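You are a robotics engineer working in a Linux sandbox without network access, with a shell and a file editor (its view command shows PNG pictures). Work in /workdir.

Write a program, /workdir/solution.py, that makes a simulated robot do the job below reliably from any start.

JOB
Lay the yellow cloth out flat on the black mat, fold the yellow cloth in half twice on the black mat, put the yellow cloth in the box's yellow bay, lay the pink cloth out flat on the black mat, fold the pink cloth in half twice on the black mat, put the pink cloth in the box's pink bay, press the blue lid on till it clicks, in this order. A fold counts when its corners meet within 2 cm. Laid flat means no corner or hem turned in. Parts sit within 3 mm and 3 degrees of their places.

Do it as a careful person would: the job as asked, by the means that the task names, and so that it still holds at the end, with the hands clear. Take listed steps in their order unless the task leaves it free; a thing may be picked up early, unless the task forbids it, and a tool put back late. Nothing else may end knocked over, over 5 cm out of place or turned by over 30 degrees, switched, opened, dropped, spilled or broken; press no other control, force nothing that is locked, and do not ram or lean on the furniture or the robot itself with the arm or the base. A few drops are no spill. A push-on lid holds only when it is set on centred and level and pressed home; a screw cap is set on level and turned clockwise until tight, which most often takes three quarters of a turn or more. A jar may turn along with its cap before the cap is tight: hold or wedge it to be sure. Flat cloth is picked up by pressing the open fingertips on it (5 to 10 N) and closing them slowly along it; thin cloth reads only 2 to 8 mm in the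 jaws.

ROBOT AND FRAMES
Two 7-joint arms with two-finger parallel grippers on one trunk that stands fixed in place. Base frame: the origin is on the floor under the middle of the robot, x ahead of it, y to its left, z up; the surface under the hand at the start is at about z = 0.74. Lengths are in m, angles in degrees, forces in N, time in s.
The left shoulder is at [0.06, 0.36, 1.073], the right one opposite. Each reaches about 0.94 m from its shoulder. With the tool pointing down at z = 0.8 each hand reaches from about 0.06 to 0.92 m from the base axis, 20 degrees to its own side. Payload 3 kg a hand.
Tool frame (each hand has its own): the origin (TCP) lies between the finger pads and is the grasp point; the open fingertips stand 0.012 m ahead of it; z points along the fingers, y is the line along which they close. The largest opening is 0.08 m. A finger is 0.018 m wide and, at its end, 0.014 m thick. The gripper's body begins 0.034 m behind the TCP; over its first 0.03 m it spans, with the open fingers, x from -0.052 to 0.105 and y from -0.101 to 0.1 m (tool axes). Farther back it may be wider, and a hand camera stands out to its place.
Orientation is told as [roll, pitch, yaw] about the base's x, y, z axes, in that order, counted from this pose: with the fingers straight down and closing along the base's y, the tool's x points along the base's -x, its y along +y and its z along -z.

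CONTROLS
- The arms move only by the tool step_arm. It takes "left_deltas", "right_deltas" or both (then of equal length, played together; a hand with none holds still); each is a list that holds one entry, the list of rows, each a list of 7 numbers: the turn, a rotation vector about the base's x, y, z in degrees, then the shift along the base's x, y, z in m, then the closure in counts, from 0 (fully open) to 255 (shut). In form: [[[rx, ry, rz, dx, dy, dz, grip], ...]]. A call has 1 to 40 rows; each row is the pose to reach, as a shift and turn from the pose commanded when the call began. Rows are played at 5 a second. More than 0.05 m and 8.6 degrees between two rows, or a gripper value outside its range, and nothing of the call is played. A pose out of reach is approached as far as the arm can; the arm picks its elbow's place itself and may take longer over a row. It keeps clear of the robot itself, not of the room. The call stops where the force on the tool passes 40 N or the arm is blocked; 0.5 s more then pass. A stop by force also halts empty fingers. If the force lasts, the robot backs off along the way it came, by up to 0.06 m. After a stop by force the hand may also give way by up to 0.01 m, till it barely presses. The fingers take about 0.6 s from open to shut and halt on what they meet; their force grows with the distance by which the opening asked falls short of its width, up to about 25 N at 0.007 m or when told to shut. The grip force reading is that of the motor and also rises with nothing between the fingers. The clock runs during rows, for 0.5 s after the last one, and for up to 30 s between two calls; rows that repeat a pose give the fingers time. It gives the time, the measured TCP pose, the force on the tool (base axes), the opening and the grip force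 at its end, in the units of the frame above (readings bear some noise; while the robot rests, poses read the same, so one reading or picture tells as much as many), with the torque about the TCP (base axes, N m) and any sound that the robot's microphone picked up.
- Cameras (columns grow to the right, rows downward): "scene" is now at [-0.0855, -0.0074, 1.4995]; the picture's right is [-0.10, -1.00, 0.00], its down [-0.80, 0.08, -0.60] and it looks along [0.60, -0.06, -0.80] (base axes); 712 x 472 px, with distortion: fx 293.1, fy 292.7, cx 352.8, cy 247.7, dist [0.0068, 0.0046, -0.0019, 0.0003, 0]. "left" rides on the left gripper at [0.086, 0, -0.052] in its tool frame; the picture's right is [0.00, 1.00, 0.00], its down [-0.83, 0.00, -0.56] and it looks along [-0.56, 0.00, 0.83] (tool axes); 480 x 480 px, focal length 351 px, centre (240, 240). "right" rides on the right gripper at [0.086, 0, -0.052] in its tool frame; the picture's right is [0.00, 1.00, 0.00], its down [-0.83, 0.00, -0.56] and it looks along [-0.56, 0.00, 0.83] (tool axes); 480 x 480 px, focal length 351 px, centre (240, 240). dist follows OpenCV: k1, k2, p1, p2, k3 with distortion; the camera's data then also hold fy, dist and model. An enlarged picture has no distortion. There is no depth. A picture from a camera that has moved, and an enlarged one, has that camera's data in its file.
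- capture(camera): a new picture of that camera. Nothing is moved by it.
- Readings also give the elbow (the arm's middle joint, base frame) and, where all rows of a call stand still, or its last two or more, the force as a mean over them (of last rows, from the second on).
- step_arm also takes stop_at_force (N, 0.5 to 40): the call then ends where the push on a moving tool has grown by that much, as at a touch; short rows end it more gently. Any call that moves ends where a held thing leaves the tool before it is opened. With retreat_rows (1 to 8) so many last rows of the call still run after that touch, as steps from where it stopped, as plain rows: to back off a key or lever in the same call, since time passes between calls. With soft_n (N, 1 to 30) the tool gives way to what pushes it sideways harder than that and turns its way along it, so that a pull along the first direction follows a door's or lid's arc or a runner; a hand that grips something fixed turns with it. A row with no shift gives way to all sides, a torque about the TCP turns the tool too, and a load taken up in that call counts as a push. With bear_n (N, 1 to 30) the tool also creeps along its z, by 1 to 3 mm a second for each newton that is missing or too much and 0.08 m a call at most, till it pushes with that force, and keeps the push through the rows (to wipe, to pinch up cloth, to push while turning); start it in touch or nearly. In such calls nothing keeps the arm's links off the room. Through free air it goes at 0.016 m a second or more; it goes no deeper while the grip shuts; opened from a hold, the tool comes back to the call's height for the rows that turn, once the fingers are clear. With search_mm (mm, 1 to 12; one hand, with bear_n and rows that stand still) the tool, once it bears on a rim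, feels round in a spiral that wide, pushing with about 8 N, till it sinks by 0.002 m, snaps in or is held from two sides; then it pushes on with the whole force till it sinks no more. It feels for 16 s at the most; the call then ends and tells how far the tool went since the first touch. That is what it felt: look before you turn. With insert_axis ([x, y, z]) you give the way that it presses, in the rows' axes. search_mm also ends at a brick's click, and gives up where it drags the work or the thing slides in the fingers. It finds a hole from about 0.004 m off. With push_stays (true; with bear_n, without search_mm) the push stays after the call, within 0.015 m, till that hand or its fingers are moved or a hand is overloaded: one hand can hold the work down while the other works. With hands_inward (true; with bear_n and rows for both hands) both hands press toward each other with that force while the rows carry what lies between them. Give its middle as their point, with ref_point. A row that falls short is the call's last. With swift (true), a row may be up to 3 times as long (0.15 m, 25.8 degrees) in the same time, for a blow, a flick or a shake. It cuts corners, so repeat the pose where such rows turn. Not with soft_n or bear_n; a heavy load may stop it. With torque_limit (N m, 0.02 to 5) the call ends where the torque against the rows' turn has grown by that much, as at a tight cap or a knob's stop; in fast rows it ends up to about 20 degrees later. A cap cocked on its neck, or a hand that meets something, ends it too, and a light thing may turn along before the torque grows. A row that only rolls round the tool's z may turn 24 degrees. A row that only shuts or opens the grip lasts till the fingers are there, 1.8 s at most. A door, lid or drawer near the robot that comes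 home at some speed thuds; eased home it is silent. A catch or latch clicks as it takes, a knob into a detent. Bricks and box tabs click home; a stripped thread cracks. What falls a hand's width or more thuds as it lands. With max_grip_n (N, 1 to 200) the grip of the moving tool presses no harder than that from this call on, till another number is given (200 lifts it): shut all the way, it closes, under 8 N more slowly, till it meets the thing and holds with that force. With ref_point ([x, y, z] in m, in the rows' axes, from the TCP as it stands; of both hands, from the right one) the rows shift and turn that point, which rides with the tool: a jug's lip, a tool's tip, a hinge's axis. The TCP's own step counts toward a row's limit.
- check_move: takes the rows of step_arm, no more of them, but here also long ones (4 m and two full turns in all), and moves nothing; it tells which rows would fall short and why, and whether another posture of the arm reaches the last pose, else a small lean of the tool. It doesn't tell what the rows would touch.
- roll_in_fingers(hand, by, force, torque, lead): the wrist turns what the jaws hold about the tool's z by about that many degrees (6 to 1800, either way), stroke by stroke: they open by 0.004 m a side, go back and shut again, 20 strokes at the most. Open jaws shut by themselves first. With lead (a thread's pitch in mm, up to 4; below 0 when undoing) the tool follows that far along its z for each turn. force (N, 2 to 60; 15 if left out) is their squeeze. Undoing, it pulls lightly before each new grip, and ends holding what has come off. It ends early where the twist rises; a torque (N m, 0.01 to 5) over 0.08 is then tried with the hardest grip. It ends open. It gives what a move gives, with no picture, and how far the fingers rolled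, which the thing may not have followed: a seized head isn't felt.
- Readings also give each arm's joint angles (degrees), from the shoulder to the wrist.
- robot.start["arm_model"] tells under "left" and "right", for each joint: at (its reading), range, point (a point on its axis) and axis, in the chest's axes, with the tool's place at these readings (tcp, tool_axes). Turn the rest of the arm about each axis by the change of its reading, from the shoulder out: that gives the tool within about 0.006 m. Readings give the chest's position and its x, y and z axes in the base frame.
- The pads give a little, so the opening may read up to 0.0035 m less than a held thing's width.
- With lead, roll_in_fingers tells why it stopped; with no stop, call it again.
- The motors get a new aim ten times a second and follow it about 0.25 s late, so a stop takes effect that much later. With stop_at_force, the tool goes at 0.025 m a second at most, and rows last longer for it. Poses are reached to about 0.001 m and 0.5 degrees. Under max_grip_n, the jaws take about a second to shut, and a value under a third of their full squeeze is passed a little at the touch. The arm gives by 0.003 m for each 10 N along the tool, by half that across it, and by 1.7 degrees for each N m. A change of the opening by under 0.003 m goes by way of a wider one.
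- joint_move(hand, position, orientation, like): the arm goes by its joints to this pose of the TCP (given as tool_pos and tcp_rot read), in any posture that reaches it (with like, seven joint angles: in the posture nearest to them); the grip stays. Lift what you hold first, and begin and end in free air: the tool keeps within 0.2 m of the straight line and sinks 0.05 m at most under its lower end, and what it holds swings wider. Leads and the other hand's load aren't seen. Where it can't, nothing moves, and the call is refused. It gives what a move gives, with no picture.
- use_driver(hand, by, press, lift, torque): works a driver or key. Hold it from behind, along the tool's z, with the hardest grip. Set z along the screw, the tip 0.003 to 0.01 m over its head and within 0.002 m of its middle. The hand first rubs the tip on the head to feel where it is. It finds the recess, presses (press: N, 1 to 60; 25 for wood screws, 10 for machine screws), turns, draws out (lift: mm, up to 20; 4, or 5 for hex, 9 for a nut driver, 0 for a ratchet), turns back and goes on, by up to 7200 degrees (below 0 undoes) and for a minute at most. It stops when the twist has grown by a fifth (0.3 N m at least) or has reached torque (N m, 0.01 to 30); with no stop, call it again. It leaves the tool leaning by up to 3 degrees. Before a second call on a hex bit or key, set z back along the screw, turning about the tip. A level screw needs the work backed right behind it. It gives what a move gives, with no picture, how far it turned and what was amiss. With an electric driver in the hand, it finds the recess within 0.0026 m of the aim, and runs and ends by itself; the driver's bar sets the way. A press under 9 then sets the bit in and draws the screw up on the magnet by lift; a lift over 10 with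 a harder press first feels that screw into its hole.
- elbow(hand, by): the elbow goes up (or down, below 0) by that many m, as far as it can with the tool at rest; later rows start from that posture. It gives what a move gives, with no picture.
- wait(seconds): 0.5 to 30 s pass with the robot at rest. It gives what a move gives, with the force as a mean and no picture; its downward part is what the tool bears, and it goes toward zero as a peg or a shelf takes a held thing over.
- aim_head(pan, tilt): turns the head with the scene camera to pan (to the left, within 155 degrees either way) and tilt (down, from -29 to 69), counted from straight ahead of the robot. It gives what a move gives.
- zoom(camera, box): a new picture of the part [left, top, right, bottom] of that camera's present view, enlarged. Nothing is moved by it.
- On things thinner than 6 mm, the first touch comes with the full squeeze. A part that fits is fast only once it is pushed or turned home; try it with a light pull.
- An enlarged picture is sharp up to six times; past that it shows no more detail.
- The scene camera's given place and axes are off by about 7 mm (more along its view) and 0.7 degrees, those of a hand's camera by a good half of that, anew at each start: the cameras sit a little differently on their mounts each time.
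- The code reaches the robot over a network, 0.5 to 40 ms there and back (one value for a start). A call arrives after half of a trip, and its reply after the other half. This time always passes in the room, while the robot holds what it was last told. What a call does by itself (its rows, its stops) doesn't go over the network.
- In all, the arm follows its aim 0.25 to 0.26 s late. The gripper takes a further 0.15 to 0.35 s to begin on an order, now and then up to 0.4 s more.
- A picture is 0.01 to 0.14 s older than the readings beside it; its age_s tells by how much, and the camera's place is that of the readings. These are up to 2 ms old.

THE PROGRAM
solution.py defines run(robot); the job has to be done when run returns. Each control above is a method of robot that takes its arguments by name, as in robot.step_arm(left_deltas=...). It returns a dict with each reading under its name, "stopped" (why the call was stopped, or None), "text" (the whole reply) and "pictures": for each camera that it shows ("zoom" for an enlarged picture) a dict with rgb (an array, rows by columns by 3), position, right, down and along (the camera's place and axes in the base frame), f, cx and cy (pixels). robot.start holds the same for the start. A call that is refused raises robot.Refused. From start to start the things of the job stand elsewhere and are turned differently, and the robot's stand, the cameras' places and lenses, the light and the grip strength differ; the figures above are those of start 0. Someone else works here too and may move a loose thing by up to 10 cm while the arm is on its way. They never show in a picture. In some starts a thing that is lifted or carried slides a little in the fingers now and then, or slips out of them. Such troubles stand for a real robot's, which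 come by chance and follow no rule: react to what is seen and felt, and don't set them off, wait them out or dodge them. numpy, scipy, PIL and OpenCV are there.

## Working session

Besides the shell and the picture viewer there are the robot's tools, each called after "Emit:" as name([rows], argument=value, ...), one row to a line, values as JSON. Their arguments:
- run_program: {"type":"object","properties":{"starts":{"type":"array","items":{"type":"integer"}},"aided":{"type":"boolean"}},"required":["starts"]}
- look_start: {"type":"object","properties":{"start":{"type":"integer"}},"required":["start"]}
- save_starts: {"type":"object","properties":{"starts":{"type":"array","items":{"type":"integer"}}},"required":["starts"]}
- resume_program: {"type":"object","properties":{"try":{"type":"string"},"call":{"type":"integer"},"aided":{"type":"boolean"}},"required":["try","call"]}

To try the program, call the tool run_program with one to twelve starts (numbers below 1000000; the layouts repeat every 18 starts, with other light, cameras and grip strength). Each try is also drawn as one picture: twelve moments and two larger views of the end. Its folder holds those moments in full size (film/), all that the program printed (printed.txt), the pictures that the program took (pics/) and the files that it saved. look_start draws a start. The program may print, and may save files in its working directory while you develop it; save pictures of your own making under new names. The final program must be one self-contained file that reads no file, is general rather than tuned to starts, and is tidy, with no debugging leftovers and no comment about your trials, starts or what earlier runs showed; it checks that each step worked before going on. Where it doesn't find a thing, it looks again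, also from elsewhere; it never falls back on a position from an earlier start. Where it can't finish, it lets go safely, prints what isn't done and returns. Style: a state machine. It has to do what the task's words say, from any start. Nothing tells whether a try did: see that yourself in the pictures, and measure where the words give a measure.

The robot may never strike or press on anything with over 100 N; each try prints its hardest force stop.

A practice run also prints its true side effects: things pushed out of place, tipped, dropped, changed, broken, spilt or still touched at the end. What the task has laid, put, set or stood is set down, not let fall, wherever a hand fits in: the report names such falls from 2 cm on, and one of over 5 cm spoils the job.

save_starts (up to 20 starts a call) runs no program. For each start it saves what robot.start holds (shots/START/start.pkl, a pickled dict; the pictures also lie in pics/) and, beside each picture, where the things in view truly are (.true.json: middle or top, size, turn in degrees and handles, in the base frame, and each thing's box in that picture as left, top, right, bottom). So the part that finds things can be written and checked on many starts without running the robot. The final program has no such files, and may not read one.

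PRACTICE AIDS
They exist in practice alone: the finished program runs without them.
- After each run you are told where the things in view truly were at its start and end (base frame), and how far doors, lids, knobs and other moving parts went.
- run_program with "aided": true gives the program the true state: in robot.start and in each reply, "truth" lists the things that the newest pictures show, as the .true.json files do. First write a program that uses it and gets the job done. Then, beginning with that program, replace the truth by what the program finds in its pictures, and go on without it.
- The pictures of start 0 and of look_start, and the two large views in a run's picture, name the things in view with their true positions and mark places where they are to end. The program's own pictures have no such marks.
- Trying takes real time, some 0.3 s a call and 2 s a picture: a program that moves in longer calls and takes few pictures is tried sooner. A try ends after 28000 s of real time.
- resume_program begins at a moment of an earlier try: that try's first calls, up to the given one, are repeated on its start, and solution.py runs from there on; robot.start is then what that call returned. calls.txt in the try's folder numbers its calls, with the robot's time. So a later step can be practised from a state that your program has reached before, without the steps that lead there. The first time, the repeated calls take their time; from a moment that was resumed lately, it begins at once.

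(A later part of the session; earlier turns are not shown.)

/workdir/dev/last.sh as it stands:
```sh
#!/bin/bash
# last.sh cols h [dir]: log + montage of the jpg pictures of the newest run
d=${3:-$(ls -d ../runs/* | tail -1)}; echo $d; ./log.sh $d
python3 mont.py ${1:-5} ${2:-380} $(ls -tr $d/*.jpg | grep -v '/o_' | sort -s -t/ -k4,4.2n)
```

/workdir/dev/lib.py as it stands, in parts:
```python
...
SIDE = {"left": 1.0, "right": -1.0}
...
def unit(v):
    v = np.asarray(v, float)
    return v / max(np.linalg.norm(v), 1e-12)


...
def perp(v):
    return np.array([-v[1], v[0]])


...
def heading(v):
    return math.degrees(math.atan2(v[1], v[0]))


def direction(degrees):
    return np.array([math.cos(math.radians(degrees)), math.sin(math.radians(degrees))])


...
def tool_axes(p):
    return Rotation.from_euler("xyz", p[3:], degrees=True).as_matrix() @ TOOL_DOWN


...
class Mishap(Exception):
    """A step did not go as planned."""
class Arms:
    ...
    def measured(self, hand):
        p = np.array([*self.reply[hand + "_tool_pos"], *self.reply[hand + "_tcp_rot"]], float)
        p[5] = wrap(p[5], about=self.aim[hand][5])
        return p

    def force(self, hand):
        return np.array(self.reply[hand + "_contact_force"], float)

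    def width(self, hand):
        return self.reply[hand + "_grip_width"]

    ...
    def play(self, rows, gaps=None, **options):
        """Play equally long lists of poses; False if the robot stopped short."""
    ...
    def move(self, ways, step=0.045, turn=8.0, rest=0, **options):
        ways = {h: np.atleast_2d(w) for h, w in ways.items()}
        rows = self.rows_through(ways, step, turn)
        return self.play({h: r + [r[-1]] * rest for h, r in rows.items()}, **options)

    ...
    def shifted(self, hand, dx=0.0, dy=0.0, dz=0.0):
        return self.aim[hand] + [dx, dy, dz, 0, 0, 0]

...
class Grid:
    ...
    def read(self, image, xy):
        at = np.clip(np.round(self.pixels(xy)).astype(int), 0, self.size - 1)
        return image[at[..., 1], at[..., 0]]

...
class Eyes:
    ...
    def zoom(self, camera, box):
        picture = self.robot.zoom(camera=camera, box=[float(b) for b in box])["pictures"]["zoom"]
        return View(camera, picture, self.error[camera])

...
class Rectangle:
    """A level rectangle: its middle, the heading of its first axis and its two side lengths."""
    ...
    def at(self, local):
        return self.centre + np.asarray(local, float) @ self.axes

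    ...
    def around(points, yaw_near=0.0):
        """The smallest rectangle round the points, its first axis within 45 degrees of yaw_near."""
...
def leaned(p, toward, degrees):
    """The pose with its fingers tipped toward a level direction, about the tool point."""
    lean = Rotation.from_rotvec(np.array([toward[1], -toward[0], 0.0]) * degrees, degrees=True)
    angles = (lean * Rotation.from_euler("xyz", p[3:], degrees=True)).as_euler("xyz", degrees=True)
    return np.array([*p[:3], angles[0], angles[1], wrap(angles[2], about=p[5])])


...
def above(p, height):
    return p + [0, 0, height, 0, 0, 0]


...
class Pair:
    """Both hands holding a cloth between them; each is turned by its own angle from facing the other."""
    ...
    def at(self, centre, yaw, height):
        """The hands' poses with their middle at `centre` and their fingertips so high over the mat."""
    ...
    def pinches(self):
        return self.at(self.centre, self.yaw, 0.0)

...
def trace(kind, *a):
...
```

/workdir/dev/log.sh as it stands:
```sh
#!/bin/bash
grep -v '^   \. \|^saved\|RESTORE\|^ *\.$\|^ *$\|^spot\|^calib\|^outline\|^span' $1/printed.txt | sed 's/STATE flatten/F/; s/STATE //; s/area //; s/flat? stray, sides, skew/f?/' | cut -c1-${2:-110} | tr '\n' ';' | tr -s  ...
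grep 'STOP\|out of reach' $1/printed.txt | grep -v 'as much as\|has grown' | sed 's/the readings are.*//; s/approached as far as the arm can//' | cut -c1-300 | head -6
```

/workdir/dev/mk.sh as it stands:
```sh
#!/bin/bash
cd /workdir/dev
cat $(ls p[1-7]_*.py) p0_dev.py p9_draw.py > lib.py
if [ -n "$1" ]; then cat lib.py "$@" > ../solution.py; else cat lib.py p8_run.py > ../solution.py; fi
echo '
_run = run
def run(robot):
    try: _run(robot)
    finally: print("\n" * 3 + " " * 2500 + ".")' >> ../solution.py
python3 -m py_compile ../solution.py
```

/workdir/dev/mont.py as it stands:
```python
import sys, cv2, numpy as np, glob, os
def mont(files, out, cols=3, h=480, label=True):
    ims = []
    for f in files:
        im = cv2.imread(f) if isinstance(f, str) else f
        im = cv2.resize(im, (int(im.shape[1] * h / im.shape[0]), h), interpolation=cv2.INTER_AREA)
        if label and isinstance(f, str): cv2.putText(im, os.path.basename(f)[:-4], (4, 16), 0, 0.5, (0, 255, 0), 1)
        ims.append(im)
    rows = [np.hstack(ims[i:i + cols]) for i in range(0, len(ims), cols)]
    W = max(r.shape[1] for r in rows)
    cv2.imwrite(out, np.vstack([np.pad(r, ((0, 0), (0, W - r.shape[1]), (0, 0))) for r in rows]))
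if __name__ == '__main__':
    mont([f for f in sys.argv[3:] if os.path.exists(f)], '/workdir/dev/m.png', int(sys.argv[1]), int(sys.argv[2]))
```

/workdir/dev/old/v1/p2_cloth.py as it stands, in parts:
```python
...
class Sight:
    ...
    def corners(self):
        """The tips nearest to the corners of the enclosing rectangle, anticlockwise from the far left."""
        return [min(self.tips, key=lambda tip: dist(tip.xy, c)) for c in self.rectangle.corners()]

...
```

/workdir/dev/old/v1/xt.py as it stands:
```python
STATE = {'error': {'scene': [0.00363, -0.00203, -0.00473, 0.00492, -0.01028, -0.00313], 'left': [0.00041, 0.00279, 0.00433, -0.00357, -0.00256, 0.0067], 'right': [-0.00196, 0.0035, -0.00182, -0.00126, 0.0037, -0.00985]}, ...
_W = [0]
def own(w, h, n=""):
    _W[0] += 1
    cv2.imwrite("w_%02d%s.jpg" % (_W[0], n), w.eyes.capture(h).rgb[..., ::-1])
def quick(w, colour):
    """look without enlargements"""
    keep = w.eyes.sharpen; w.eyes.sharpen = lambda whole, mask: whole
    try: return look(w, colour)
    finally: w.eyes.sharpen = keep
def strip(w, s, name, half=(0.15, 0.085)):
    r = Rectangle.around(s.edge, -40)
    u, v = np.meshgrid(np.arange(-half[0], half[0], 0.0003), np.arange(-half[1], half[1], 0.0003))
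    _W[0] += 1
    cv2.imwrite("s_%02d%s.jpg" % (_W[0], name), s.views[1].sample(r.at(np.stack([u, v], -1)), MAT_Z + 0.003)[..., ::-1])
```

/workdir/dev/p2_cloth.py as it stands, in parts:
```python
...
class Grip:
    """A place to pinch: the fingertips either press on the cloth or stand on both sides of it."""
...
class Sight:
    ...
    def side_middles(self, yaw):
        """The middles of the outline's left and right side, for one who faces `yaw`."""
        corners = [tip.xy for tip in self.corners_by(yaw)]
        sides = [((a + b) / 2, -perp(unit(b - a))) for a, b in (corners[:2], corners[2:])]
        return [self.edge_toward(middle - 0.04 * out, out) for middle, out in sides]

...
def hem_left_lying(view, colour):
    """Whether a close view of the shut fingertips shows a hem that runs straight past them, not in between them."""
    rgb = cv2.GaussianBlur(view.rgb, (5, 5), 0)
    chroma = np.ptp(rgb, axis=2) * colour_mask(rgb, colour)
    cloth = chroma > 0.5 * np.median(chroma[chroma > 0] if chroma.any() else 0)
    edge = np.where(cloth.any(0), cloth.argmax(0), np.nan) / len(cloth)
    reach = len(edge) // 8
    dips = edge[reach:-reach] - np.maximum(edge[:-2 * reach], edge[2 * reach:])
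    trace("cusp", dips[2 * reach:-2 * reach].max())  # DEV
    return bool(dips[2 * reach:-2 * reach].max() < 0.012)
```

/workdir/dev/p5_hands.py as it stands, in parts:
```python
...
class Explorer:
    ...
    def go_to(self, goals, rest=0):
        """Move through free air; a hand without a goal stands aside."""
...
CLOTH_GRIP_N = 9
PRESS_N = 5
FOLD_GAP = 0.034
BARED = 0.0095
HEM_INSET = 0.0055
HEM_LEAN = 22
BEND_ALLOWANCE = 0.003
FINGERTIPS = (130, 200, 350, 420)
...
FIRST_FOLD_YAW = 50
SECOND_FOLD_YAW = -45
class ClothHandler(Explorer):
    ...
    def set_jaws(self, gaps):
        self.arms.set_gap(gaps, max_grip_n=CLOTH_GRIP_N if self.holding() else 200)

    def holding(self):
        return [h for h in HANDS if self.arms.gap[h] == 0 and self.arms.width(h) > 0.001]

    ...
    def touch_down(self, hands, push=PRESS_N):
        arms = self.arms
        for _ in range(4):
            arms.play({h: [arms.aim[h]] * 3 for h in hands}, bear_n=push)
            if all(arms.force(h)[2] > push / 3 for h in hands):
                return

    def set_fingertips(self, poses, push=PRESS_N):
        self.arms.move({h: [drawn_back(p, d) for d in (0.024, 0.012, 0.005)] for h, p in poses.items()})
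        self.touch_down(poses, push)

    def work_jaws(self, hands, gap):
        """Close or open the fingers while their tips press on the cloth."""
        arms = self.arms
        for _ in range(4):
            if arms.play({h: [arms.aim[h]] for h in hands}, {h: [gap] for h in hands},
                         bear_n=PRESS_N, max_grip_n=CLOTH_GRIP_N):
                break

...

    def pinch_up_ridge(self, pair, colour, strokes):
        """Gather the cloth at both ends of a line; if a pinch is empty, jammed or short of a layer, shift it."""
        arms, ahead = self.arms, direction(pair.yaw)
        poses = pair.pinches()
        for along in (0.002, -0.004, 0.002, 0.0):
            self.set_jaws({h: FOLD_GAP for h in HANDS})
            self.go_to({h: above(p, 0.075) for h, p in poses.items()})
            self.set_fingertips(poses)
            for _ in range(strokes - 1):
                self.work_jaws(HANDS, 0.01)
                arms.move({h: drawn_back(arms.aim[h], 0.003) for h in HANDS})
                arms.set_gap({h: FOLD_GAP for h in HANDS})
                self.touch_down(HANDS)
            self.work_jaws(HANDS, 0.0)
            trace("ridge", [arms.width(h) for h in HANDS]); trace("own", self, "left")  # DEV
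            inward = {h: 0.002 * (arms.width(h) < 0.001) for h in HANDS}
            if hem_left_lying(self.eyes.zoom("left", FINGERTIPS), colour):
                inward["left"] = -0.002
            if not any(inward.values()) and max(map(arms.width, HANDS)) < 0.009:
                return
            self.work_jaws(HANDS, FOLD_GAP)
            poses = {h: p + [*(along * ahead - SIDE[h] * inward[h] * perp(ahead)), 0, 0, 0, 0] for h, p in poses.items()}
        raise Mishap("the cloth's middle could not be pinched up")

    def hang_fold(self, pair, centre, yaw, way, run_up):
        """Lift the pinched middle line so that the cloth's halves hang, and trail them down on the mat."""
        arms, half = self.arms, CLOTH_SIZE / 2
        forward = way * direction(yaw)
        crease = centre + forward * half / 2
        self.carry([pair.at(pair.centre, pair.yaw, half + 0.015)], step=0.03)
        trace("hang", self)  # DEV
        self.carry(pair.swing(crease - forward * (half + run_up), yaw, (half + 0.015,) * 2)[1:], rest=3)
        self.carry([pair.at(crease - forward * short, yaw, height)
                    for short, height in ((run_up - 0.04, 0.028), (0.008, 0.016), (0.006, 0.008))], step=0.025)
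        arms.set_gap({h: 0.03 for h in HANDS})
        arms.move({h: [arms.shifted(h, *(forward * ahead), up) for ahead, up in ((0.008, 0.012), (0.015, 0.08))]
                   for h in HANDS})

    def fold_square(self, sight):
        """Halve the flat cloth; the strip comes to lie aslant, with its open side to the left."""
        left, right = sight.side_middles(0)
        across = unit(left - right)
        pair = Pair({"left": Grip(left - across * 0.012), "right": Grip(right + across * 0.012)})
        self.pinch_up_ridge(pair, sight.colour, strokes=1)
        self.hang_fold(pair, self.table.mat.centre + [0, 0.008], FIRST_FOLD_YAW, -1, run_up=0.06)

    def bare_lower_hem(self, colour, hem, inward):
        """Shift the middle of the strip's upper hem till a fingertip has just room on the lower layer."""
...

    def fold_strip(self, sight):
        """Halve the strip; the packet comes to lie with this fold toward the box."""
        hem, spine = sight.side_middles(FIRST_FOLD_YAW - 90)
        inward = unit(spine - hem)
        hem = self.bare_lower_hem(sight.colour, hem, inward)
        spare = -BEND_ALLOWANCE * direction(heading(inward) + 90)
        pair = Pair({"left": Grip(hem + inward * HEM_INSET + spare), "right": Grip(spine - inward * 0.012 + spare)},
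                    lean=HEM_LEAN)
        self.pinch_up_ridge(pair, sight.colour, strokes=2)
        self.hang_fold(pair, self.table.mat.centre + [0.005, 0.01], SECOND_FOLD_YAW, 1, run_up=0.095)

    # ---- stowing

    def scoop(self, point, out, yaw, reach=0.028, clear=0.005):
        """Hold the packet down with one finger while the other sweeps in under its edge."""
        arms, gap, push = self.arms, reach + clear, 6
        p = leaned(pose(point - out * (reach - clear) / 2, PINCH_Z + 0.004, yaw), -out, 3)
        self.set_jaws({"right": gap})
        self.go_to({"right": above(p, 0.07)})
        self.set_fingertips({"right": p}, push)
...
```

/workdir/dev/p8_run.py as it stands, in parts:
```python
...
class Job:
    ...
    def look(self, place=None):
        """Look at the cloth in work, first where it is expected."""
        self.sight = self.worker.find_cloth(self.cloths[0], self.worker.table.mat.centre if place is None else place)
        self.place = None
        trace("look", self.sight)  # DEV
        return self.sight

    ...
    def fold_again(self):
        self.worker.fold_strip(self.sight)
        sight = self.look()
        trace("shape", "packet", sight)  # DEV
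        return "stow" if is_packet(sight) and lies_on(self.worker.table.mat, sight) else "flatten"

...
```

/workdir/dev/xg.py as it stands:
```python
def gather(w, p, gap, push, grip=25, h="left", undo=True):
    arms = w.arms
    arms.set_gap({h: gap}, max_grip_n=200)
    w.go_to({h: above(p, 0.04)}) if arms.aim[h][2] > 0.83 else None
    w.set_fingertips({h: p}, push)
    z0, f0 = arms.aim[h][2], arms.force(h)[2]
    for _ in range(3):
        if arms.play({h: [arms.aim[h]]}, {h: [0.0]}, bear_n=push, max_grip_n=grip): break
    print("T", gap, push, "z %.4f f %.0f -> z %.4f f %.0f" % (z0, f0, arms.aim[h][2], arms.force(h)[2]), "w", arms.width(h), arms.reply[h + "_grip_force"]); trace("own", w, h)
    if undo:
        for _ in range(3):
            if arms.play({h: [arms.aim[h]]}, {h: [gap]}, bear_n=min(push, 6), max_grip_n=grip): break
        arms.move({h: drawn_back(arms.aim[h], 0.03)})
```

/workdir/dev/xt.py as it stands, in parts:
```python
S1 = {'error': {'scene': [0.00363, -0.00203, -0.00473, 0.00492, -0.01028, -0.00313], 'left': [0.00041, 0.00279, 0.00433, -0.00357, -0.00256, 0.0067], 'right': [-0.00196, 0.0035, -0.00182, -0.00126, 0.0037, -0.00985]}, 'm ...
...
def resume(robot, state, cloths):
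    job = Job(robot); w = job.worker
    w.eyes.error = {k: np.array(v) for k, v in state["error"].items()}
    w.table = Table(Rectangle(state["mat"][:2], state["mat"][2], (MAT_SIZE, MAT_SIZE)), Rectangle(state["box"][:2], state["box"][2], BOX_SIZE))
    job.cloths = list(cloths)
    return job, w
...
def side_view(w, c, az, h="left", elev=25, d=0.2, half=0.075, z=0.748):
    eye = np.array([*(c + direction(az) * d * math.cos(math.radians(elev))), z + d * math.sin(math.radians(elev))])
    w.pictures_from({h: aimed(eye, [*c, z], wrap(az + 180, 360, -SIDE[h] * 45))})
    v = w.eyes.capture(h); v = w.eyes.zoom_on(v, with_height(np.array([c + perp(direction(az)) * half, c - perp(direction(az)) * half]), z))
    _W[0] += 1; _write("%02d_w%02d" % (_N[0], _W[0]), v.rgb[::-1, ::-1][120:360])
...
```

Emit:
resume_program(try="056_start1", call=294)

```text
start 1: the program ran to its end; ended at 406 s after 78 calls; force stops 1, the hardest at 40 N; side effects: none; picture: runs/059_start1/film.png
truly, at the start (base frame, m): yellow cloth middle [0.449, 0.402, 0.761]; black mat top [0.545, 0.07, 0.742], turned -90.0 degrees; box's yellow bay top [0.467, -0.205, 0.744], turned -90.0 degrees; pink cloth middle [0.72, 0.404, 0.755]; box's pink bay top [0.642, -0.205, 0.744], turned -90.0 degrees; blue lid middle [0.555, -0.412, 0.757], turned -93.0 degrees; grey wipe box middle [0.555, -0.205, 0.76], turned -90.0 degrees; folded work t-shirt middle [0.575, 0.728, 0.769], turned -89.0 degrees; folded work t-shirt middle [0.571, 0.718, 0.749], turned -91.0 degrees
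truly, at the end (base frame, m): yellow cloth middle [0.449, 0.402, 0.761]; black mat top [0.545, 0.07, 0.742], turned -90.0 degrees; box's yellow bay top [0.467, -0.205, 0.744], turned -90.0 degrees; pink cloth middle [0.542, 0.076, 0.746]; box's pink bay top [0.642, -0.205, 0.744], turned -90.0 degrees; blue lid middle [0.555, -0.412, 0.757], turned -93.0 degrees; grey wipe box middle [0.555, -0.205, 0.76], turned -90.0 degrees
                                                                                                                                                                                                                                                                                                                                                                                                                                                                                                                                                                                                                                                                                                                                                                                                                                                                                                                                                                                                                                                                                                                                                                                                                                                                                                                                                                                                                                                                                                                                                                                                                                                                                                                                                                                                                                                                                                                                                                                                                                            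                                                                                                                                                                                                                                                                                                                                                                                                                                                                                                                                                      .
```

```bash
cd /workdir/dev; ./last.sh 5 330
```

```text
../runs/059_start1
 0.0320 [0.2581 0.1283] yaw -41 fill 0.968 at [0.538 0.074];bared 0.0117;bared 0.0094;T 0.034 5 z 0.7581 f 5 -> z 0.7581 f 5 w 0.0069 4.7;T 0.034 10 z 0.7573 f 11 -> z 0.7570 f 10 w 0.0054 6.6;T 0.034 16 z 0.7575 f 16 -> z 0.7573 f 16 w 0.0037 41.3;T 0.046 10 z 0.7581 f 12 -> z 0.7578 f 9 w 0.0036 39.2;T 0.034 10 z 0.7561 f 11 -> z 0.7560 f 10 w 0.0039 40.9;T 0.034 10 z 0.7567 f 10 -> z 0.7568 f 10 w 0.0074 7.9; 0.0306 [0.2557 0.1354] yaw -39 fill 0.884 at [0.539 0.076];

   . t=367.7 r197 L [0.575, 0.117, 0.757] [0, -22, -131] F[0, 0, 2] w0.0341 g0 R [0.448, -0.479, 1.078] [0, 0, 0] F[0, 0, 0] w0.0801 g0 {'bear_n': 6, 'max_grip_n': 200} STOP:stopped in row 1 (left hand): the force on the tool passed its limit at 40 N (
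```

View /workdir/dev/m.png

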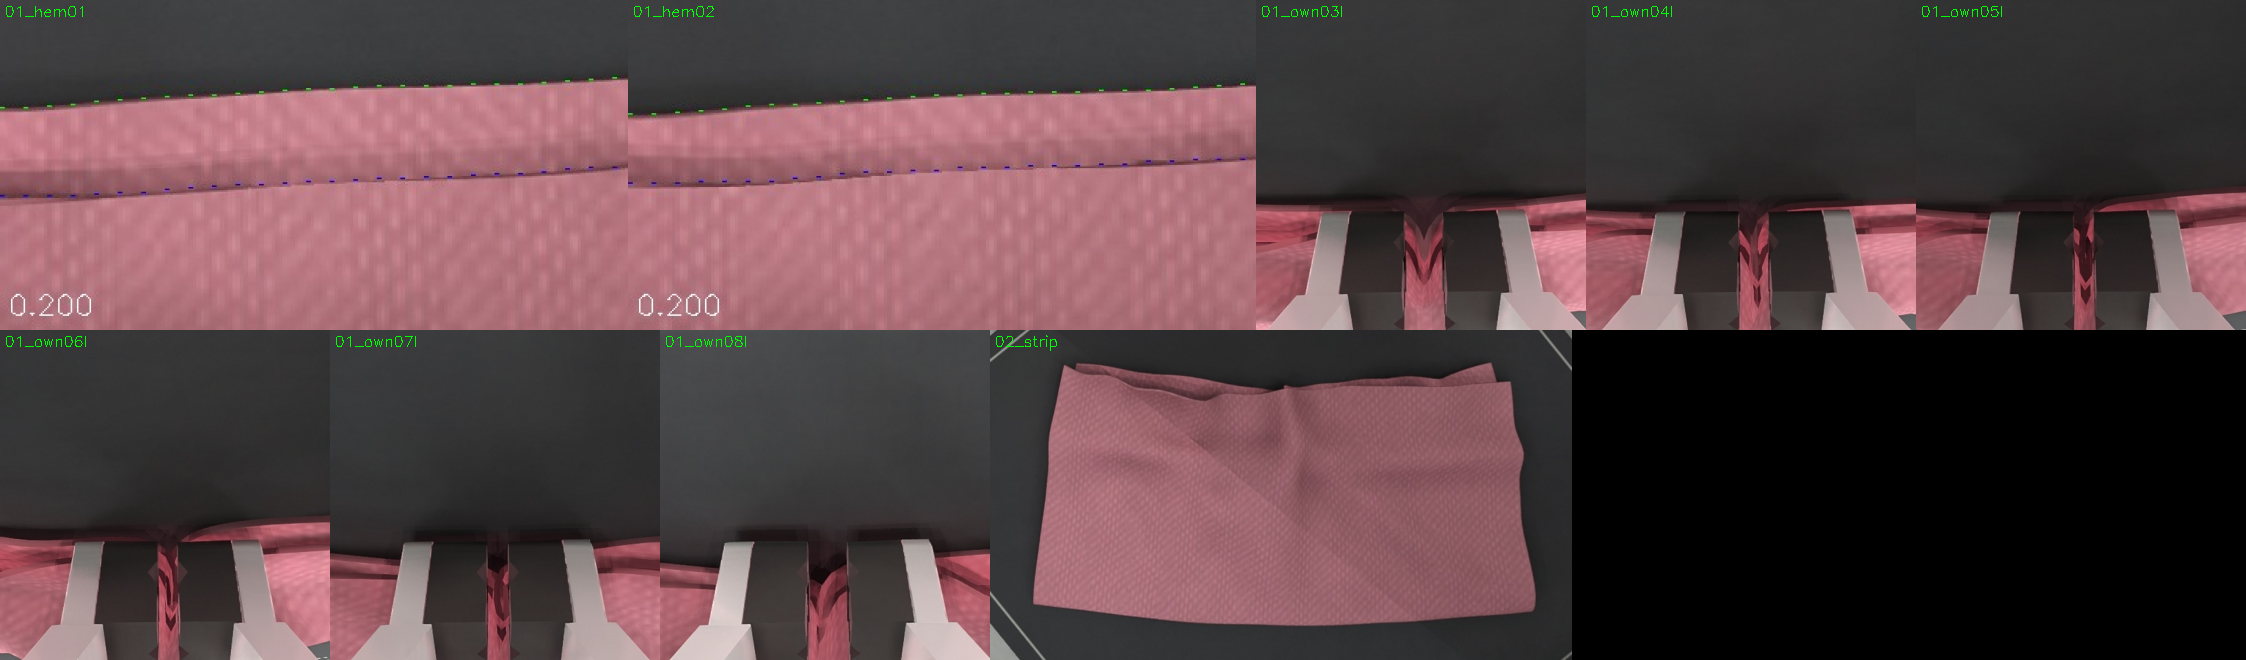

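```bash
cd /workdir/runs; for r in 042_start0 042_start4 043_start1 044_start1 045_start1 046_start1 047_start1 048_start1 049_start1 050_start1 051_start1; do echo "== $r: $(grep -v '^   \. ' $r/printed.txt | grep 'bared\|ridge\|cusp\|hang\|width' | grep -v 'widths\|lifted' | cut -c1-40 | tr '\n' ';' | cut -c1-420)"; done; grep -n 'bear_n\|^ridge' 056_start1/printed.txt | sed -n '22,34p' | cut -c1-215
```

```text
== 042_start0: 
== 042_start4: 
== 043_start1: bared 0.0034;bared 0.0062;
== 044_start1: bared 0.0021;bared 0.0075;bared 0.0115;ridge [0.0026, 0.0022];
== 045_start1: width 0.0053;
== 046_start1: ridge [0.0027, 0.0024];bared 0.0009;bared 0.0059;bared 0.01;ridge [0.0026, 0.0036];
== 047_start1: bared 0.001;bared 0.0062;bared 0.0101;bared 0.0092;bared 0.0089;bared 0.0075;bared 0.0097;bared 0.006;bared 0.0077;bared 0.0074;bared 0.0102;bared 0.0084;bared 0.0074;bared 0.0083;bared 0.0091;bared 0.0079;bared 0.0074;bared 0.0082;bared 0.0085;bared 0.0089;bared 0.0114;saved 02_cusp real 303;
== 048_start1: bared 0.0008;bared 0.0048;bared 0.0068;bared 0.0094;ridge [0.0032, 0.0025];cusp 0.0187;
== 049_start1: 
== 050_start1: 
== 051_start1: hang [0.0026, 0.0023];
72:   . t=374.8 r188 L [0.57, 0.124, 0.758] [0, -22, -129] F[-1, 2, 7] w0.0338 g0 R [0.503, 0.038, 0.758] [0, -22, 51] F[-2, -2, 5] w0.0344 g0 {'bear_n': 5} 
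73:   . t=377.9 r195 L [0.57, 0.123, 0.758] [0, -22, -129] F[1, 0, 5] w0.0088 g1 R [0.504, 0.038, 0.759] [0, -22, 51] F[-1, -1, 6] w0.0087 g0 {'bear_n': 5, 'max_grip_n': 9} 
76:   . t=385.2 r209 L [0.57, 0.124, 0.757] [0, -22, -129] F[0, 1, 6] w0.0335 g0 R [0.503, 0.038, 0.758] [0, -22, 51] F[-3, -2, 6] w0.0342 g0 {'bear_n': 5} 
77:   . t=389.0 r218 L [0.57, 0.123, 0.757] [0, -22, -129] F[0, 0, 5] w0.0023 g6 R [0.503, 0.038, 0.759] [0, -22, 51] F[0, -1, 5] w0.0023 g10 {'bear_n': 5, 'max_grip_n': 9} 
78:ridge [0.0023, 0.0023]
93:   . t=412.7 r258 L [0.45, 0.481, 1.078] [0, 0, 0] F[0, 1, 0] w0.0799 g0 R [0.585, 0.042, 0.756] [3, 0, 44] F[0, -1, 5] w0.0327 g0 {'bear_n': 6} 
94:   . t=414.4 r262 L [0.45, 0.481, 1.078] [0, 0, 0] F[0, 1, 1] w0.0799 g0 R [0.574, 0.054, 0.757] [3, 0, 44] F[2, -2, 4] w0.0094 g16 {'bear_n': 6, 'max_grip_n': 18} 
125:   . t=458.6 r344 L [0.45, 0.481, 1.078] [0, 0, 0] F[1, 0, 0] w0.0799 g0 R [0.552, -0.206, 0.798] [0, 1, 0] F[-2, 0, 2] w0.0202 g41 {'bear_n': 30, 'search_mm': 3} STOP:stopped in row 6 (right hand): it sank and 
```

```bash
cd /workdir/dev; cp p5_hands.py old/p5_v2.py; python3 - <<'E'
import re
s = open('p5_hands.py').read()
a = s.index('    def pinch_up_ridge'); b = s.index('    def hang_fold')
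s = s[:a] + '''    def pinch_up_ridge(self, poses, ahead):
        """Gather the cloth on a line across it; where a pinch is empty or jammed, try again a little aside."""
        arms = self.arms
        for along in (0.002, -0.004, 0.002, 0.0):
            self.set_fingertips(poses)
            self.work_jaws(poses, 0.0)
            trace("ridge", [arms.width(h) for h in poses])  # DEV
            inward = {h: 0.002 * (arms.width(h) < 0.001) for h in poses}
            poses = {h: p + [*(along * ahead - SIDE[h] * inward[h] * perp(ahead)), 0, 0, 0, 0]
                     for h, p in poses.items() if not 0.001 < arms.width(h) < 0.009}
            if not poses:
                return
            self.work_jaws(poses, FOLD_GAP)
        raise Mishap("the cloth's middle could not be pinched up")

''' + s[b:]
s = s.replace('''        self.pinch_up_ridge(pair, sight.colour, strokes=1)
''', '''        self.hover(pair.pinches())
        self.pinch_up_ridge(pair.pinches(), direction(pair.yaw))
''')
s = s.replace('''    def pinch_up_ridge(self''', '''    def hover(self, poses):
        self.set_jaws({h: FOLD_GAP for h in poses})
        self.go_to({h: above(p, 0.075) for h, p in poses.items()})

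    def pinch_up_ridge(self''')
a = s.index('    def fold_strip'); b = s.index('    # ---- stowing')
s = s[:a] + '''    def pinch_up_lower_hem(self, colour, p, push):
        """Gather the strip's open side with the left hand; whether the lower layer came up with it."""
        arms = self.arms
        self.set_fingertips({"left": p}, push)
        self.work_jaws(["left"], 0.0, push)
        trace("hem width", arms.width("left")); trace("own", self, "left")  # DEV
        arms.move({"left": arms.shifted("left", dz=0.015)}, rest=2)
        trace("lifted", arms.width("left")); trace("own", self, "left")  # DEV
        if "left" in self.holding() and not hem_left_lying(self.eyes.zoom("left", FINGERTIPS), colour):
            return True
        arms.move({"left": above(p, 0.005)})
        self.touch_down(["left"])
        self.work_jaws(["left"], FOLD_GAP)
        return False

    def fold_strip(self, sight):
        """Halve the strip; the packet comes to lie with this fold toward the box."""
        hem, spine = sight.side_middles(FIRST_FOLD_YAW - 90)
        inward = unit(spine - hem)
        spare = -BEND_ALLOWANCE * direction(heading(inward) + 90)
        for push in (PRESS_N, 1.5 * PRESS_N, 2 * PRESS_N, 2 * PRESS_N):
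            hem = self.bare_lower_hem(sight.colour, hem, inward)
            pair = Pair({"left": Grip(hem + inward * HEM_INSET + spare), "right": Grip(spine - inward * 0.012 + spare)},
                        lean=HEM_LEAN)
            poses = pair.pinches()
            self.hover(poses)
            if self.pinch_up_lower_hem(sight.colour, poses["left"], push):
                self.pinch_up_ridge({"right": poses["right"]}, direction(pair.yaw))
                self.hang_fold(pair, self.table.mat.centre + [0.005, 0.01], SECOND_FOLD_YAW, 1, run_up=0.095)
                return
        raise Mishap("the strip's lower layer could not be pinched up")

''' + s[b:]
s = s.replace('def work_jaws(self, hands, gap):', 'def work_jaws(self, hands, gap, push=PRESS_N):').replace('''                         bear_n=PRESS_N, max_grip_n=CLOTH_GRIP_N):''', '''                         bear_n=push, max_grip_n=CLOTH_GRIP_N * push / PRESS_N):''')
s = s.replace('BARED = 0.0095', 'BARED = 0.0075').replace('HEM_INSET = 0.0055', 'HEM_INSET = 0.005')
open('p5_hands.py', 'w').write(s)
s = open('p2_cloth.py').read()
s = s.replace("return bool(dips[2 * reach:-2 * reach].max() < 0.012)", "return not dips[2 * reach:-2 * reach].max() > 0.012")
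open('p2_cloth.py', 'w').write(s)
E
cat > e34.py <<'E'
def run(robot):
    job, w = resume(robot, S1, ["pink"])
    job.look(); print(job.fold_again())
    r = Rectangle.around(job.sight.edge, SECOND_FOLD_YAW)
    trace("corner", w, job.sight, r.corners()[1]); side_view(w, r.at([-0.04, 0.06]), 75, half=0.05)
E
./mk.sh p8_run.py xt.py e34.py
```

```text
(no output)
```

Emit:
resume_program(try="056_start1", call=254)

```text
start 1: the program crashed; ended at 391 s after 93 calls; force stops 0; side effects: wipe pink is still touched; picture: runs/060_start1/film.png
truly, at the start (base frame, m): yellow cloth middle [0.449, 0.402, 0.761]; black mat top [0.545, 0.07, 0.742], turned -90.0 degrees; box's yellow bay top [0.467, -0.205, 0.744], turned -90.0 degrees; pink cloth middle [0.72, 0.404, 0.755]; box's pink bay top [0.642, -0.205, 0.744], turned -90.0 degrees; blue lid middle [0.555, -0.412, 0.757], turned -93.0 degrees; grey wipe box middle [0.555, -0.205, 0.76], turned -90.0 degrees; folded work t-shirt middle [0.575, 0.728, 0.769], turned -89.0 degrees; folded work t-shirt middle [0.571, 0.718, 0.749], turned -91.0 degrees
truly, at the end (base frame, m): yellow cloth middle [0.449, 0.402, 0.761]; black mat top [0.545, 0.07, 0.742], turned -90.0 degrees; box's yellow bay top [0.467, -0.205, 0.744], turned -90.0 degrees; pink cloth middle [0.539, 0.075, 0.745]; box's pink bay top [0.642, -0.205, 0.744], turned -90.0 degrees; blue lid middle [0.555, -0.412, 0.757], turned -93.0 degrees; grey wipe box middle [0.555, -0.205, 0.76], turned -90.0 degrees
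                                                                                                                                                                                                                                                                                                                                                                                                                                                                                                                                                                                                                                                                                                                                                                                                                                                                                                                                                                                                                                                                                                                                                                                                                                                                                                                                                                                                                                                                                                                                                                                                                                                                                                                                                                                                          .
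Traceback (most recent call last):
  File "solution.py", line 1995, in run
    try: _run(robot)
         ~~~~^^^^^^^
  File "solution.py", line 1989, in run
    job.look(); print(job.fold_again())
                      ~~~~~~~~~~~~~~^^
  File "solution.py", line 1908, in fold_again
    self.worker.fold_strip(self.sight)
    ~~~~~~~~~~~~~~~~~~~~~~^^^^^^^^^^^^
  File "solution.py", line 1524, in fold_strip
    raise Mishap("the strip's lower layer could not be pinched up")
<run_path>.Mishap: the strip's lower layer could not be pinched up
```

```bash
cd /workdir/dev; rm -f $(ls -d ../runs/* | tail -1)/*hem0[1-2].jpg; ./last.sh 5 330
```

```text
../runs/060_start1

   . t=371.6 r161 L [0.572, 0.12, 0.767] [0, -22, -129] F[1, -1, -1] w0.0000 g14 R [0.509, 0.043, 0.831] [0, -22, 51] F[0, 0, 1] w0.0342 g0  STOP:stopped in row 3 (left hand): the held thing left the tool; the commanded pose is now the measured one
   . t=388.0 r183 L [0.571, 0.12, 0.768] [0, -22, -129] F[0, -1, 0] w0.0003 g18 R [0.511, 0.043, 0.83] [0, -22, 51] F[0, 0, 0] w0.0337 g0  STOP:stopped in row 3 (left hand): the held thing left the tool; the commanded pose is now the measured one
```

View /workdir/dev/m.png

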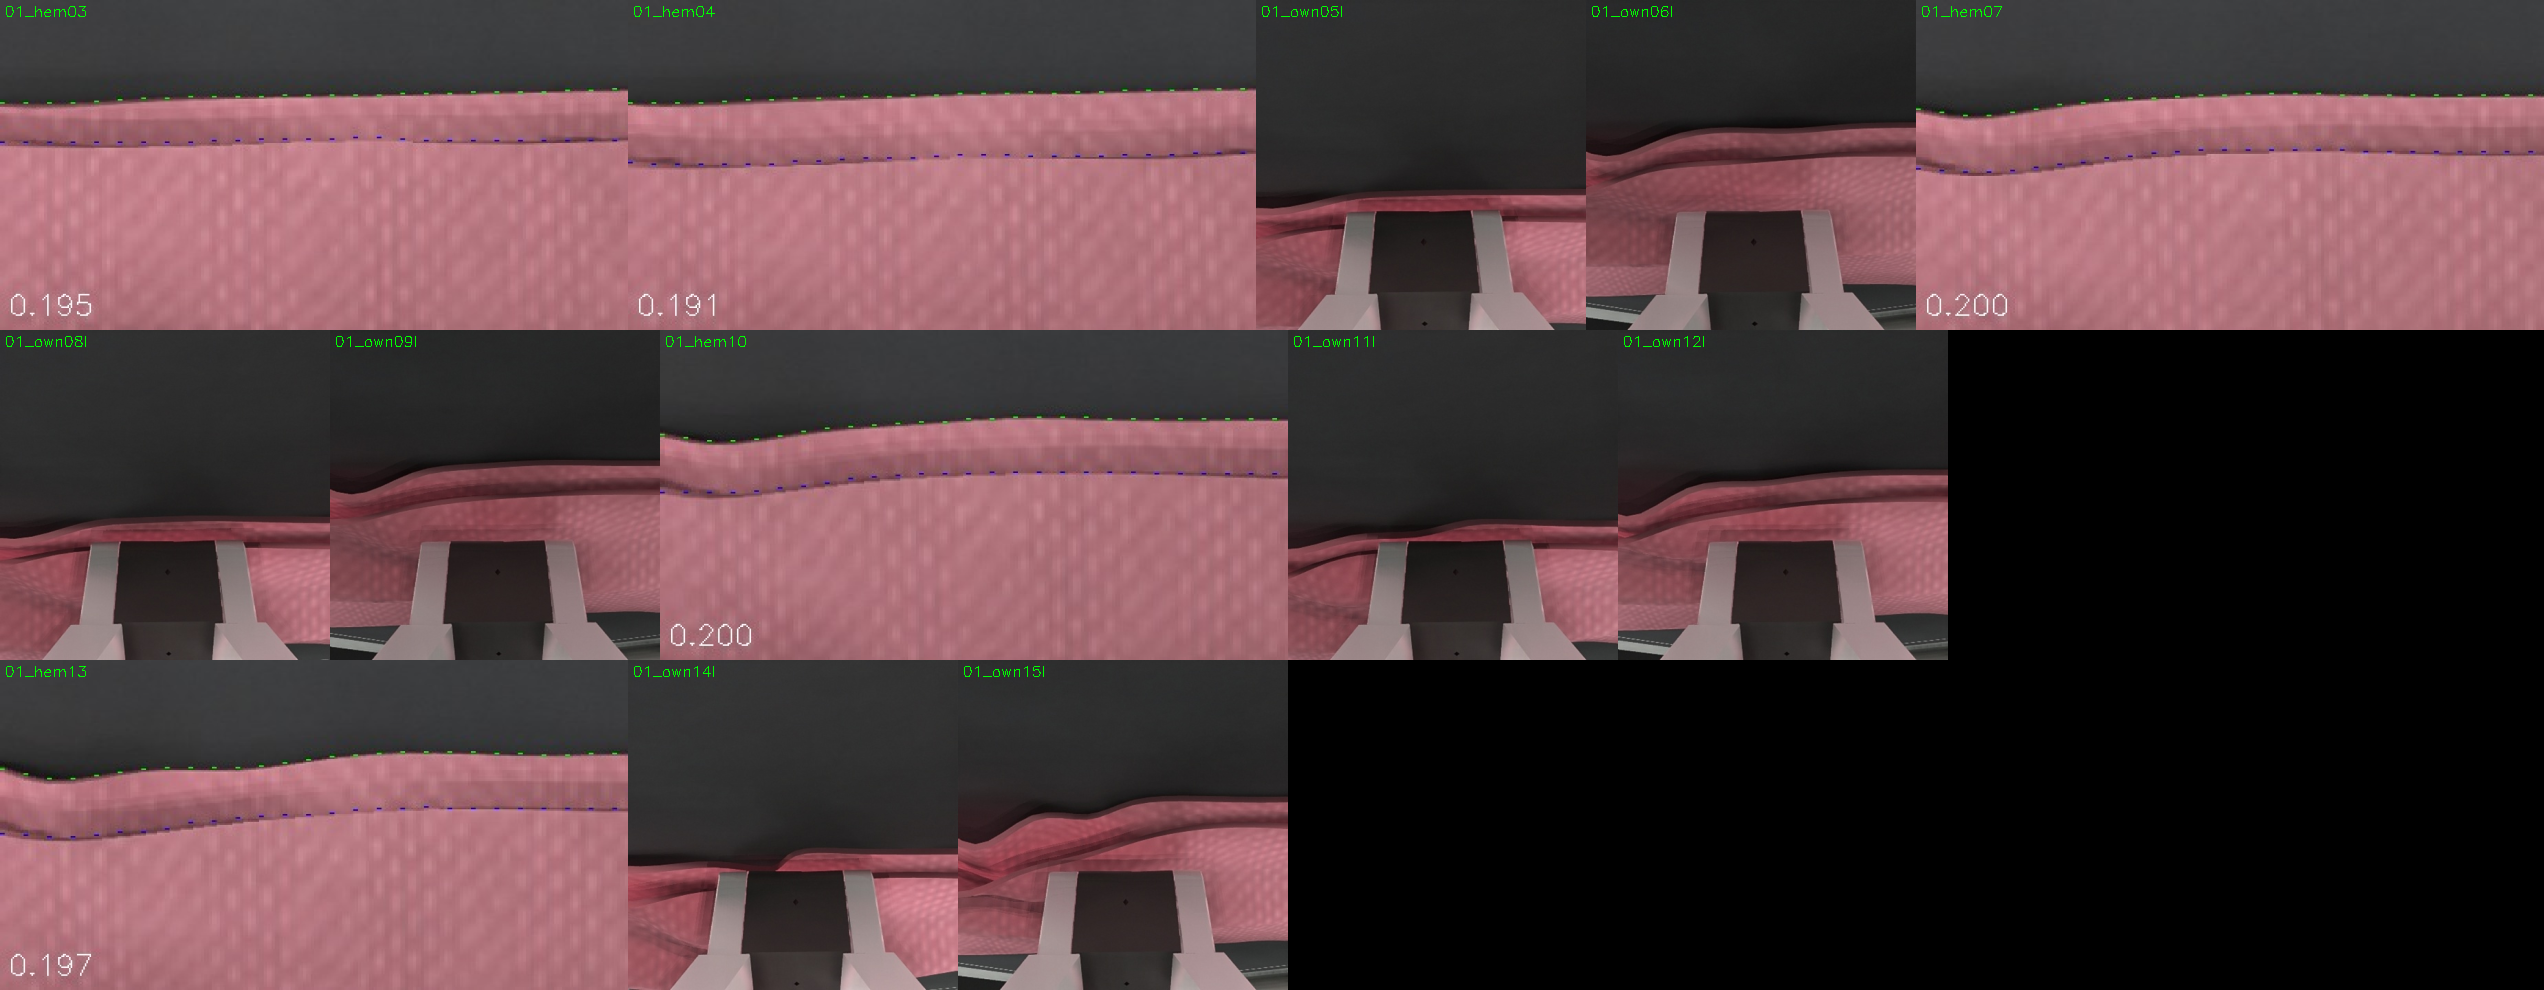

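```bash
cd /workdir/dev; sed -n '262,300p' ../runs/060_start1/calls.txt | cut -c1-40 | tr '\n' ';'
cat >> xg.py <<'E'
def lever(w, h):
    arms = w.arms; y = tool_axes(arms.aim[h])[:, 1]; f = arms.force(h); m = np.array(arms.reply[h + "_moment"])
    z = tool_axes(arms.aim[h])[:, 2]; x = tool_axes(arms.aim[h])[:, 0]
    return float(-(m @ x + 0.012 * (f @ y)) / max(-f @ z, 1))
def rolled(p, degrees):
    y = tool_axes(p)[:2, 1]
    return leaned(p, unit(y), degrees)
E
cat > e39.py <<'E'
def run(robot):
    job, w = resume(robot, S1, ["pink"]); arms = w.arms; h = "left"
    s = job.look()
    hem, spine = s.side_middles(FIRST_FOLD_YAW - 90); inward = unit(spine - hem); along = perp(inward)
    hem = w.bare_lower_hem("pink", hem, inward)
    pair = Pair({"left": Grip(hem + inward * 0.005), "right": Grip(spine)}, lean=22); p = pair.pinches()["left"]
    w.hover({h: p}); print("y", tool_axes(p)[:, 1], "air", arms.reply["left_moment"], arms.force(h))
    for push in (5, 10):
        for r in (0, 0.5, 1.0, 2.0, -0.5, -1.0, -2.0):
            w.set_fingertips({h: rolled(p, r)}, push); arms.play({h: [arms.aim[h]] * 3}, bear_n=push)
            print("R", push, r, "lever %.1f" % (1000 * lever(w, h)), arms.force(h), "z %.4f" % arms.aim[h][2], "tilt %.2f" % math.degrees(tool_axes(arms.measured(h))[2, 1]))
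E
./mk.sh p8_run.py xt.py xg.py e39.py
```

```text
262 295.8 s zoom;263 295.8 s zoom;264 295.9 s zoom;265 302.3 s step_arm;266 302.3 s capture;267 302.3 s zoom;268 303.6 s step_arm;269 305.1 s step_arm;270 307.0 s step_arm;271 308.1 s step_arm;272 308.8 s step_arm;273 309.9 s step_arm;274 311.8 s step_arm;275 311.8 s capture;276 311.8 s zoom;277 314.0 s step_arm;278 315.0 s step_arm;279 316.1 s step_arm;280 317.2 s step_arm;281 317.9 s step_arm;282 319.0 s step_arm;283 320.1 s step_arm;284 320.1 s capture;285 320.2 s zoom;286 321.5 s step_arm;287 322.2 s step_arm;288 323.3 s step_arm;289 324.4 s step_arm;290 325.2 s step_arm;291 326.3 s step_arm;292 327.9 s step_arm;293 327.9 s capture;294 327.9 s zoom;295 329.5 s step_arm;296 331.4 s step_arm;297 332.7 s step_arm;298 333.8 s step_arm;299 339.3 s step_arm;300 339.3 s zoom;
```

Emit:
resume_program(try="060_start1", call=294)

```text
start 1: the program ran to its end; ended at 387 s after 58 calls; force stops 0; side effects: wipe pink is still touched; picture: runs/061_start1/film.png
truly, at the start (base frame, m): yellow cloth middle [0.449, 0.402, 0.761]; black mat top [0.545, 0.07, 0.742], turned -90.0 degrees; box's yellow bay top [0.467, -0.205, 0.744], turned -90.0 degrees; pink cloth middle [0.72, 0.404, 0.755]; box's pink bay top [0.642, -0.205, 0.744], turned -90.0 degrees; blue lid middle [0.555, -0.412, 0.757], turned -93.0 degrees; grey wipe box middle [0.555, -0.205, 0.76], turned -90.0 degrees; folded work t-shirt middle [0.575, 0.728, 0.769], turned -89.0 degrees; folded work t-shirt middle [0.571, 0.718, 0.749], turned -91.0 degrees
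truly, at the end (base frame, m): yellow cloth middle [0.449, 0.402, 0.761]; black mat top [0.545, 0.07, 0.742], turned -90.0 degrees; box's yellow bay top [0.467, -0.205, 0.744], turned -90.0 degrees; pink cloth middle [0.54, 0.074, 0.745]; box's pink bay top [0.642, -0.205, 0.744], turned -90.0 degrees; blue lid middle [0.555, -0.412, 0.757], turned -93.0 degrees; grey wipe box middle [0.555, -0.205, 0.76], turned -90.0 degrees; ring nut middle [0.49, -0.625, 0.744], turned -90.0 degrees; yellow knob middle [0.565, -0.615, 0.749], turned -160.0 degrees; thumb nut middle [0.425, -0.66, 0.746], turned -90.0 degrees; ring nut middle [0.49, -0.672, 0.744], turned -90.0 degrees; blue knob middle [0.565, -0.667, 0.749], turned -110.0 degrees; thumb nut middle [0.425, -0.72, 0.746], turned -90.0 degrees; ring nut middle [0.49, -0.719, 0.744], turned -90.0 degrees; red knob middle [0.565, -0.719, 0.749], turned -50.0 degrees; ring nut middle [0.49, -0.766, 0.744], turned -90.0 degrees
                                                                                                                                                                                                                                                                                                                                                                                                                                                                                                                                                                                                                                                                                                                                                                                                                                                                                                                                                                                                                                                                                                                                                                                                                                                                                                                                                                                                                                                             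                                                                                                                                                                                                                                                                                                                                                                                                                                                                                                                                                                                                                                                                                                                                                                                                                                                                                                                                                                                                                                                                                                                                     .
```

```bash
cd /workdir/dev; grep -v '^   \. \|^ *$' ../runs/061_start1/printed.txt | cut -c1-120
```

```text
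saved 01_sight real 38
   area 0.0319 [0.2585 0.1267] yaw -40 fill 0.974 at [0.538 0.074]
bared 0.0081
y [ 7.60316279e-01 -6.49553043e-01 -2.77555756e-17] air [0.07, -0.04, 0.04] [-0.4 -0.3  0.7]
R 5 0 lever 14.4 [-0.4  2.9  4.2] z 0.7581 tilt 0.00
R 5 0.5 lever 6.6 [0.2 0.3 5.2] z 0.7579 tilt 0.65
R 5 1.0 lever -19.7 [0.7 2.6 4. ] z 0.7584 tilt 0.65
R 5 2.0 lever -21.7 [-0.3  2.1  4.5] z 0.7589 tilt 2.13
R 5 -0.5 lever 11.5 [0.8 0.5 4.5] z 0.7581 tilt -0.09
R 5 -1.0 lever 23.2 [0.2 0.4 4.9] z 0.7584 tilt -1.02
R 5 -2.0 lever 28.9 [-0.7  0.7  5. ] z 0.7590 tilt -1.85
R 10 0 lever 21.0 [-0.8  3.4 10.5] z 0.7579 tilt 0.00
R 10 0.5 lever 12.9 [0.6 3.2 9.3] z 0.7576 tilt 0.37
R 10 1.0 lever -21.6 [-1.2  2.6 10. ] z 0.7583 tilt 0.37
R 10 2.0 lever -24.8 [-1.5  2.6 10. ] z 0.7579 tilt 1.76
R 10 -0.5 lever 1.5 [-1.2  3.6 10.2] z 0.7581 tilt 0.09
R 10 -1.0 lever 26.0 [-2.3  4.2  8.9] z 0.7582 tilt -0.46
R 10 -2.0 lever 31.6 [-3.5  3.  10. ] z 0.7589 tilt -2.04
                                                                                                                        
```

```bash
cd /workdir/dev; cat > e39.py <<'E'
def show(w, h, n):
    arms = w.arms; print(n, "lever %.1f" % (1000 * lever(w, h)), arms.force(h), "z %.4f" % arms.aim[h][2], "tilt %.2f" % math.degrees(tool_axes(arms.measured(h))[2, 1]), arms.measured(h)[:2])
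def run(robot):
    job, w = resume(robot, S1, ["pink"]); arms = w.arms; h = "left"
    s = job.look()
    hem, spine = s.side_middles(FIRST_FOLD_YAW - 90); inward = unit(spine - hem); along = perp(inward)
    hem = w.bare_lower_hem("pink", hem, inward)
    pair = Pair({"left": Grip(hem + inward * 0.005 - 0.003 * along), "right": Grip(spine)}, lean=22); p = pair.pinches()["left"]
    w.hover({h: p})
    for k in range(3): arms.play({h: [arms.aim[h]] * 4}); print("air", arms.reply["left_moment"], arms.force(h))
    w.set_fingertips({h: p}, 8); show(w, h, "set")
    for k in range(2): arms.play({h: [arms.aim[h]] * 5}, bear_n=8, soft_n=1); show(w, h, "soft")
    w.set_fingertips({h: p}, 8); show(w, h, "set")
    for k in range(6):
        arms.play({h: [rolled(arms.aim[h], 15 * lever(w, h))] * 3}, bear_n=8); show(w, h, "servo")
    w.work_jaws([h], 0.0, 8); show(w, h, "closed"); print(arms.width(h)); trace("own", w, h)
    arms.move({"left": arms.shifted("left", dz=0.015)}, rest=2); print(arms.width(h)); trace("own", w, h)
E
./mk.sh p8_run.py xt.py xg.py e39.py
```

```text
(no output)
```

Emit:
resume_program(try="060_start1", call=294)

```text
start 1: the program ran to its end; ended at 364 s after 35 calls; force stops 0; side effects: wipe pink is still touched; picture: runs/062_start1/film.png
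truly, at the start (base frame, m): yellow cloth middle [0.449, 0.402, 0.761]; black mat top [0.545, 0.07, 0.742], turned -90.0 degrees; box's yellow bay top [0.467, -0.205, 0.744], turned -90.0 degrees; pink cloth middle [0.72, 0.404, 0.755]; box's pink bay top [0.642, -0.205, 0.744], turned -90.0 degrees; blue lid middle [0.555, -0.412, 0.757], turned -93.0 degrees; grey wipe box middle [0.555, -0.205, 0.76], turned -90.0 degrees; folded work t-shirt middle [0.575, 0.728, 0.769], turned -89.0 degrees; folded work t-shirt middle [0.571, 0.718, 0.749], turned -91.0 degrees
truly, at the end (base frame, m): yellow cloth middle [0.449, 0.402, 0.761]; black mat top [0.545, 0.07, 0.742], turned -90.0 degrees; box's yellow bay top [0.467, -0.205, 0.744], turned -90.0 degrees; pink cloth middle [0.54, 0.079, 0.747]; box's pink bay top [0.642, -0.205, 0.744], turned -90.0 degrees; blue lid middle [0.555, -0.412, 0.757], turned -93.0 degrees; grey wipe box middle [0.555, -0.205, 0.76], turned -90.0 degrees; ring nut middle [0.49, -0.625, 0.744], turned -90.0 degrees; yellow knob middle [0.565, -0.615, 0.749], turned -160.0 degrees; thumb nut middle [0.425, -0.66, 0.746], turned -90.0 degrees; ring nut middle [0.49, -0.672, 0.744], turned -90.0 degrees; blue knob middle [0.565, -0.667, 0.749], turned -110.0 degrees; thumb nut middle [0.425, -0.72, 0.746], turned -90.0 degrees; ring nut middle [0.49, -0.719, 0.744], turned -90.0 degrees; red knob middle [0.565, -0.719, 0.749], turned -50.0 degrees; ring nut middle [0.49, -0.766, 0.744], turned -90.0 degrees
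                                                                                                                                                                                                                                                                                                                                                                                                                                                                                                                                                                                                                                                                                                                                                                                                                                                                                                                                                                                                                                                                                                                                                                                                                                                                                                                                                                                                                                                                                                                                                                                                                                                                                                                                                                                                                                                                                                                                                                                                                                                                                                                                                                                                                                                                                                                                                                                                                                                                                                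                                                                                                  .
```

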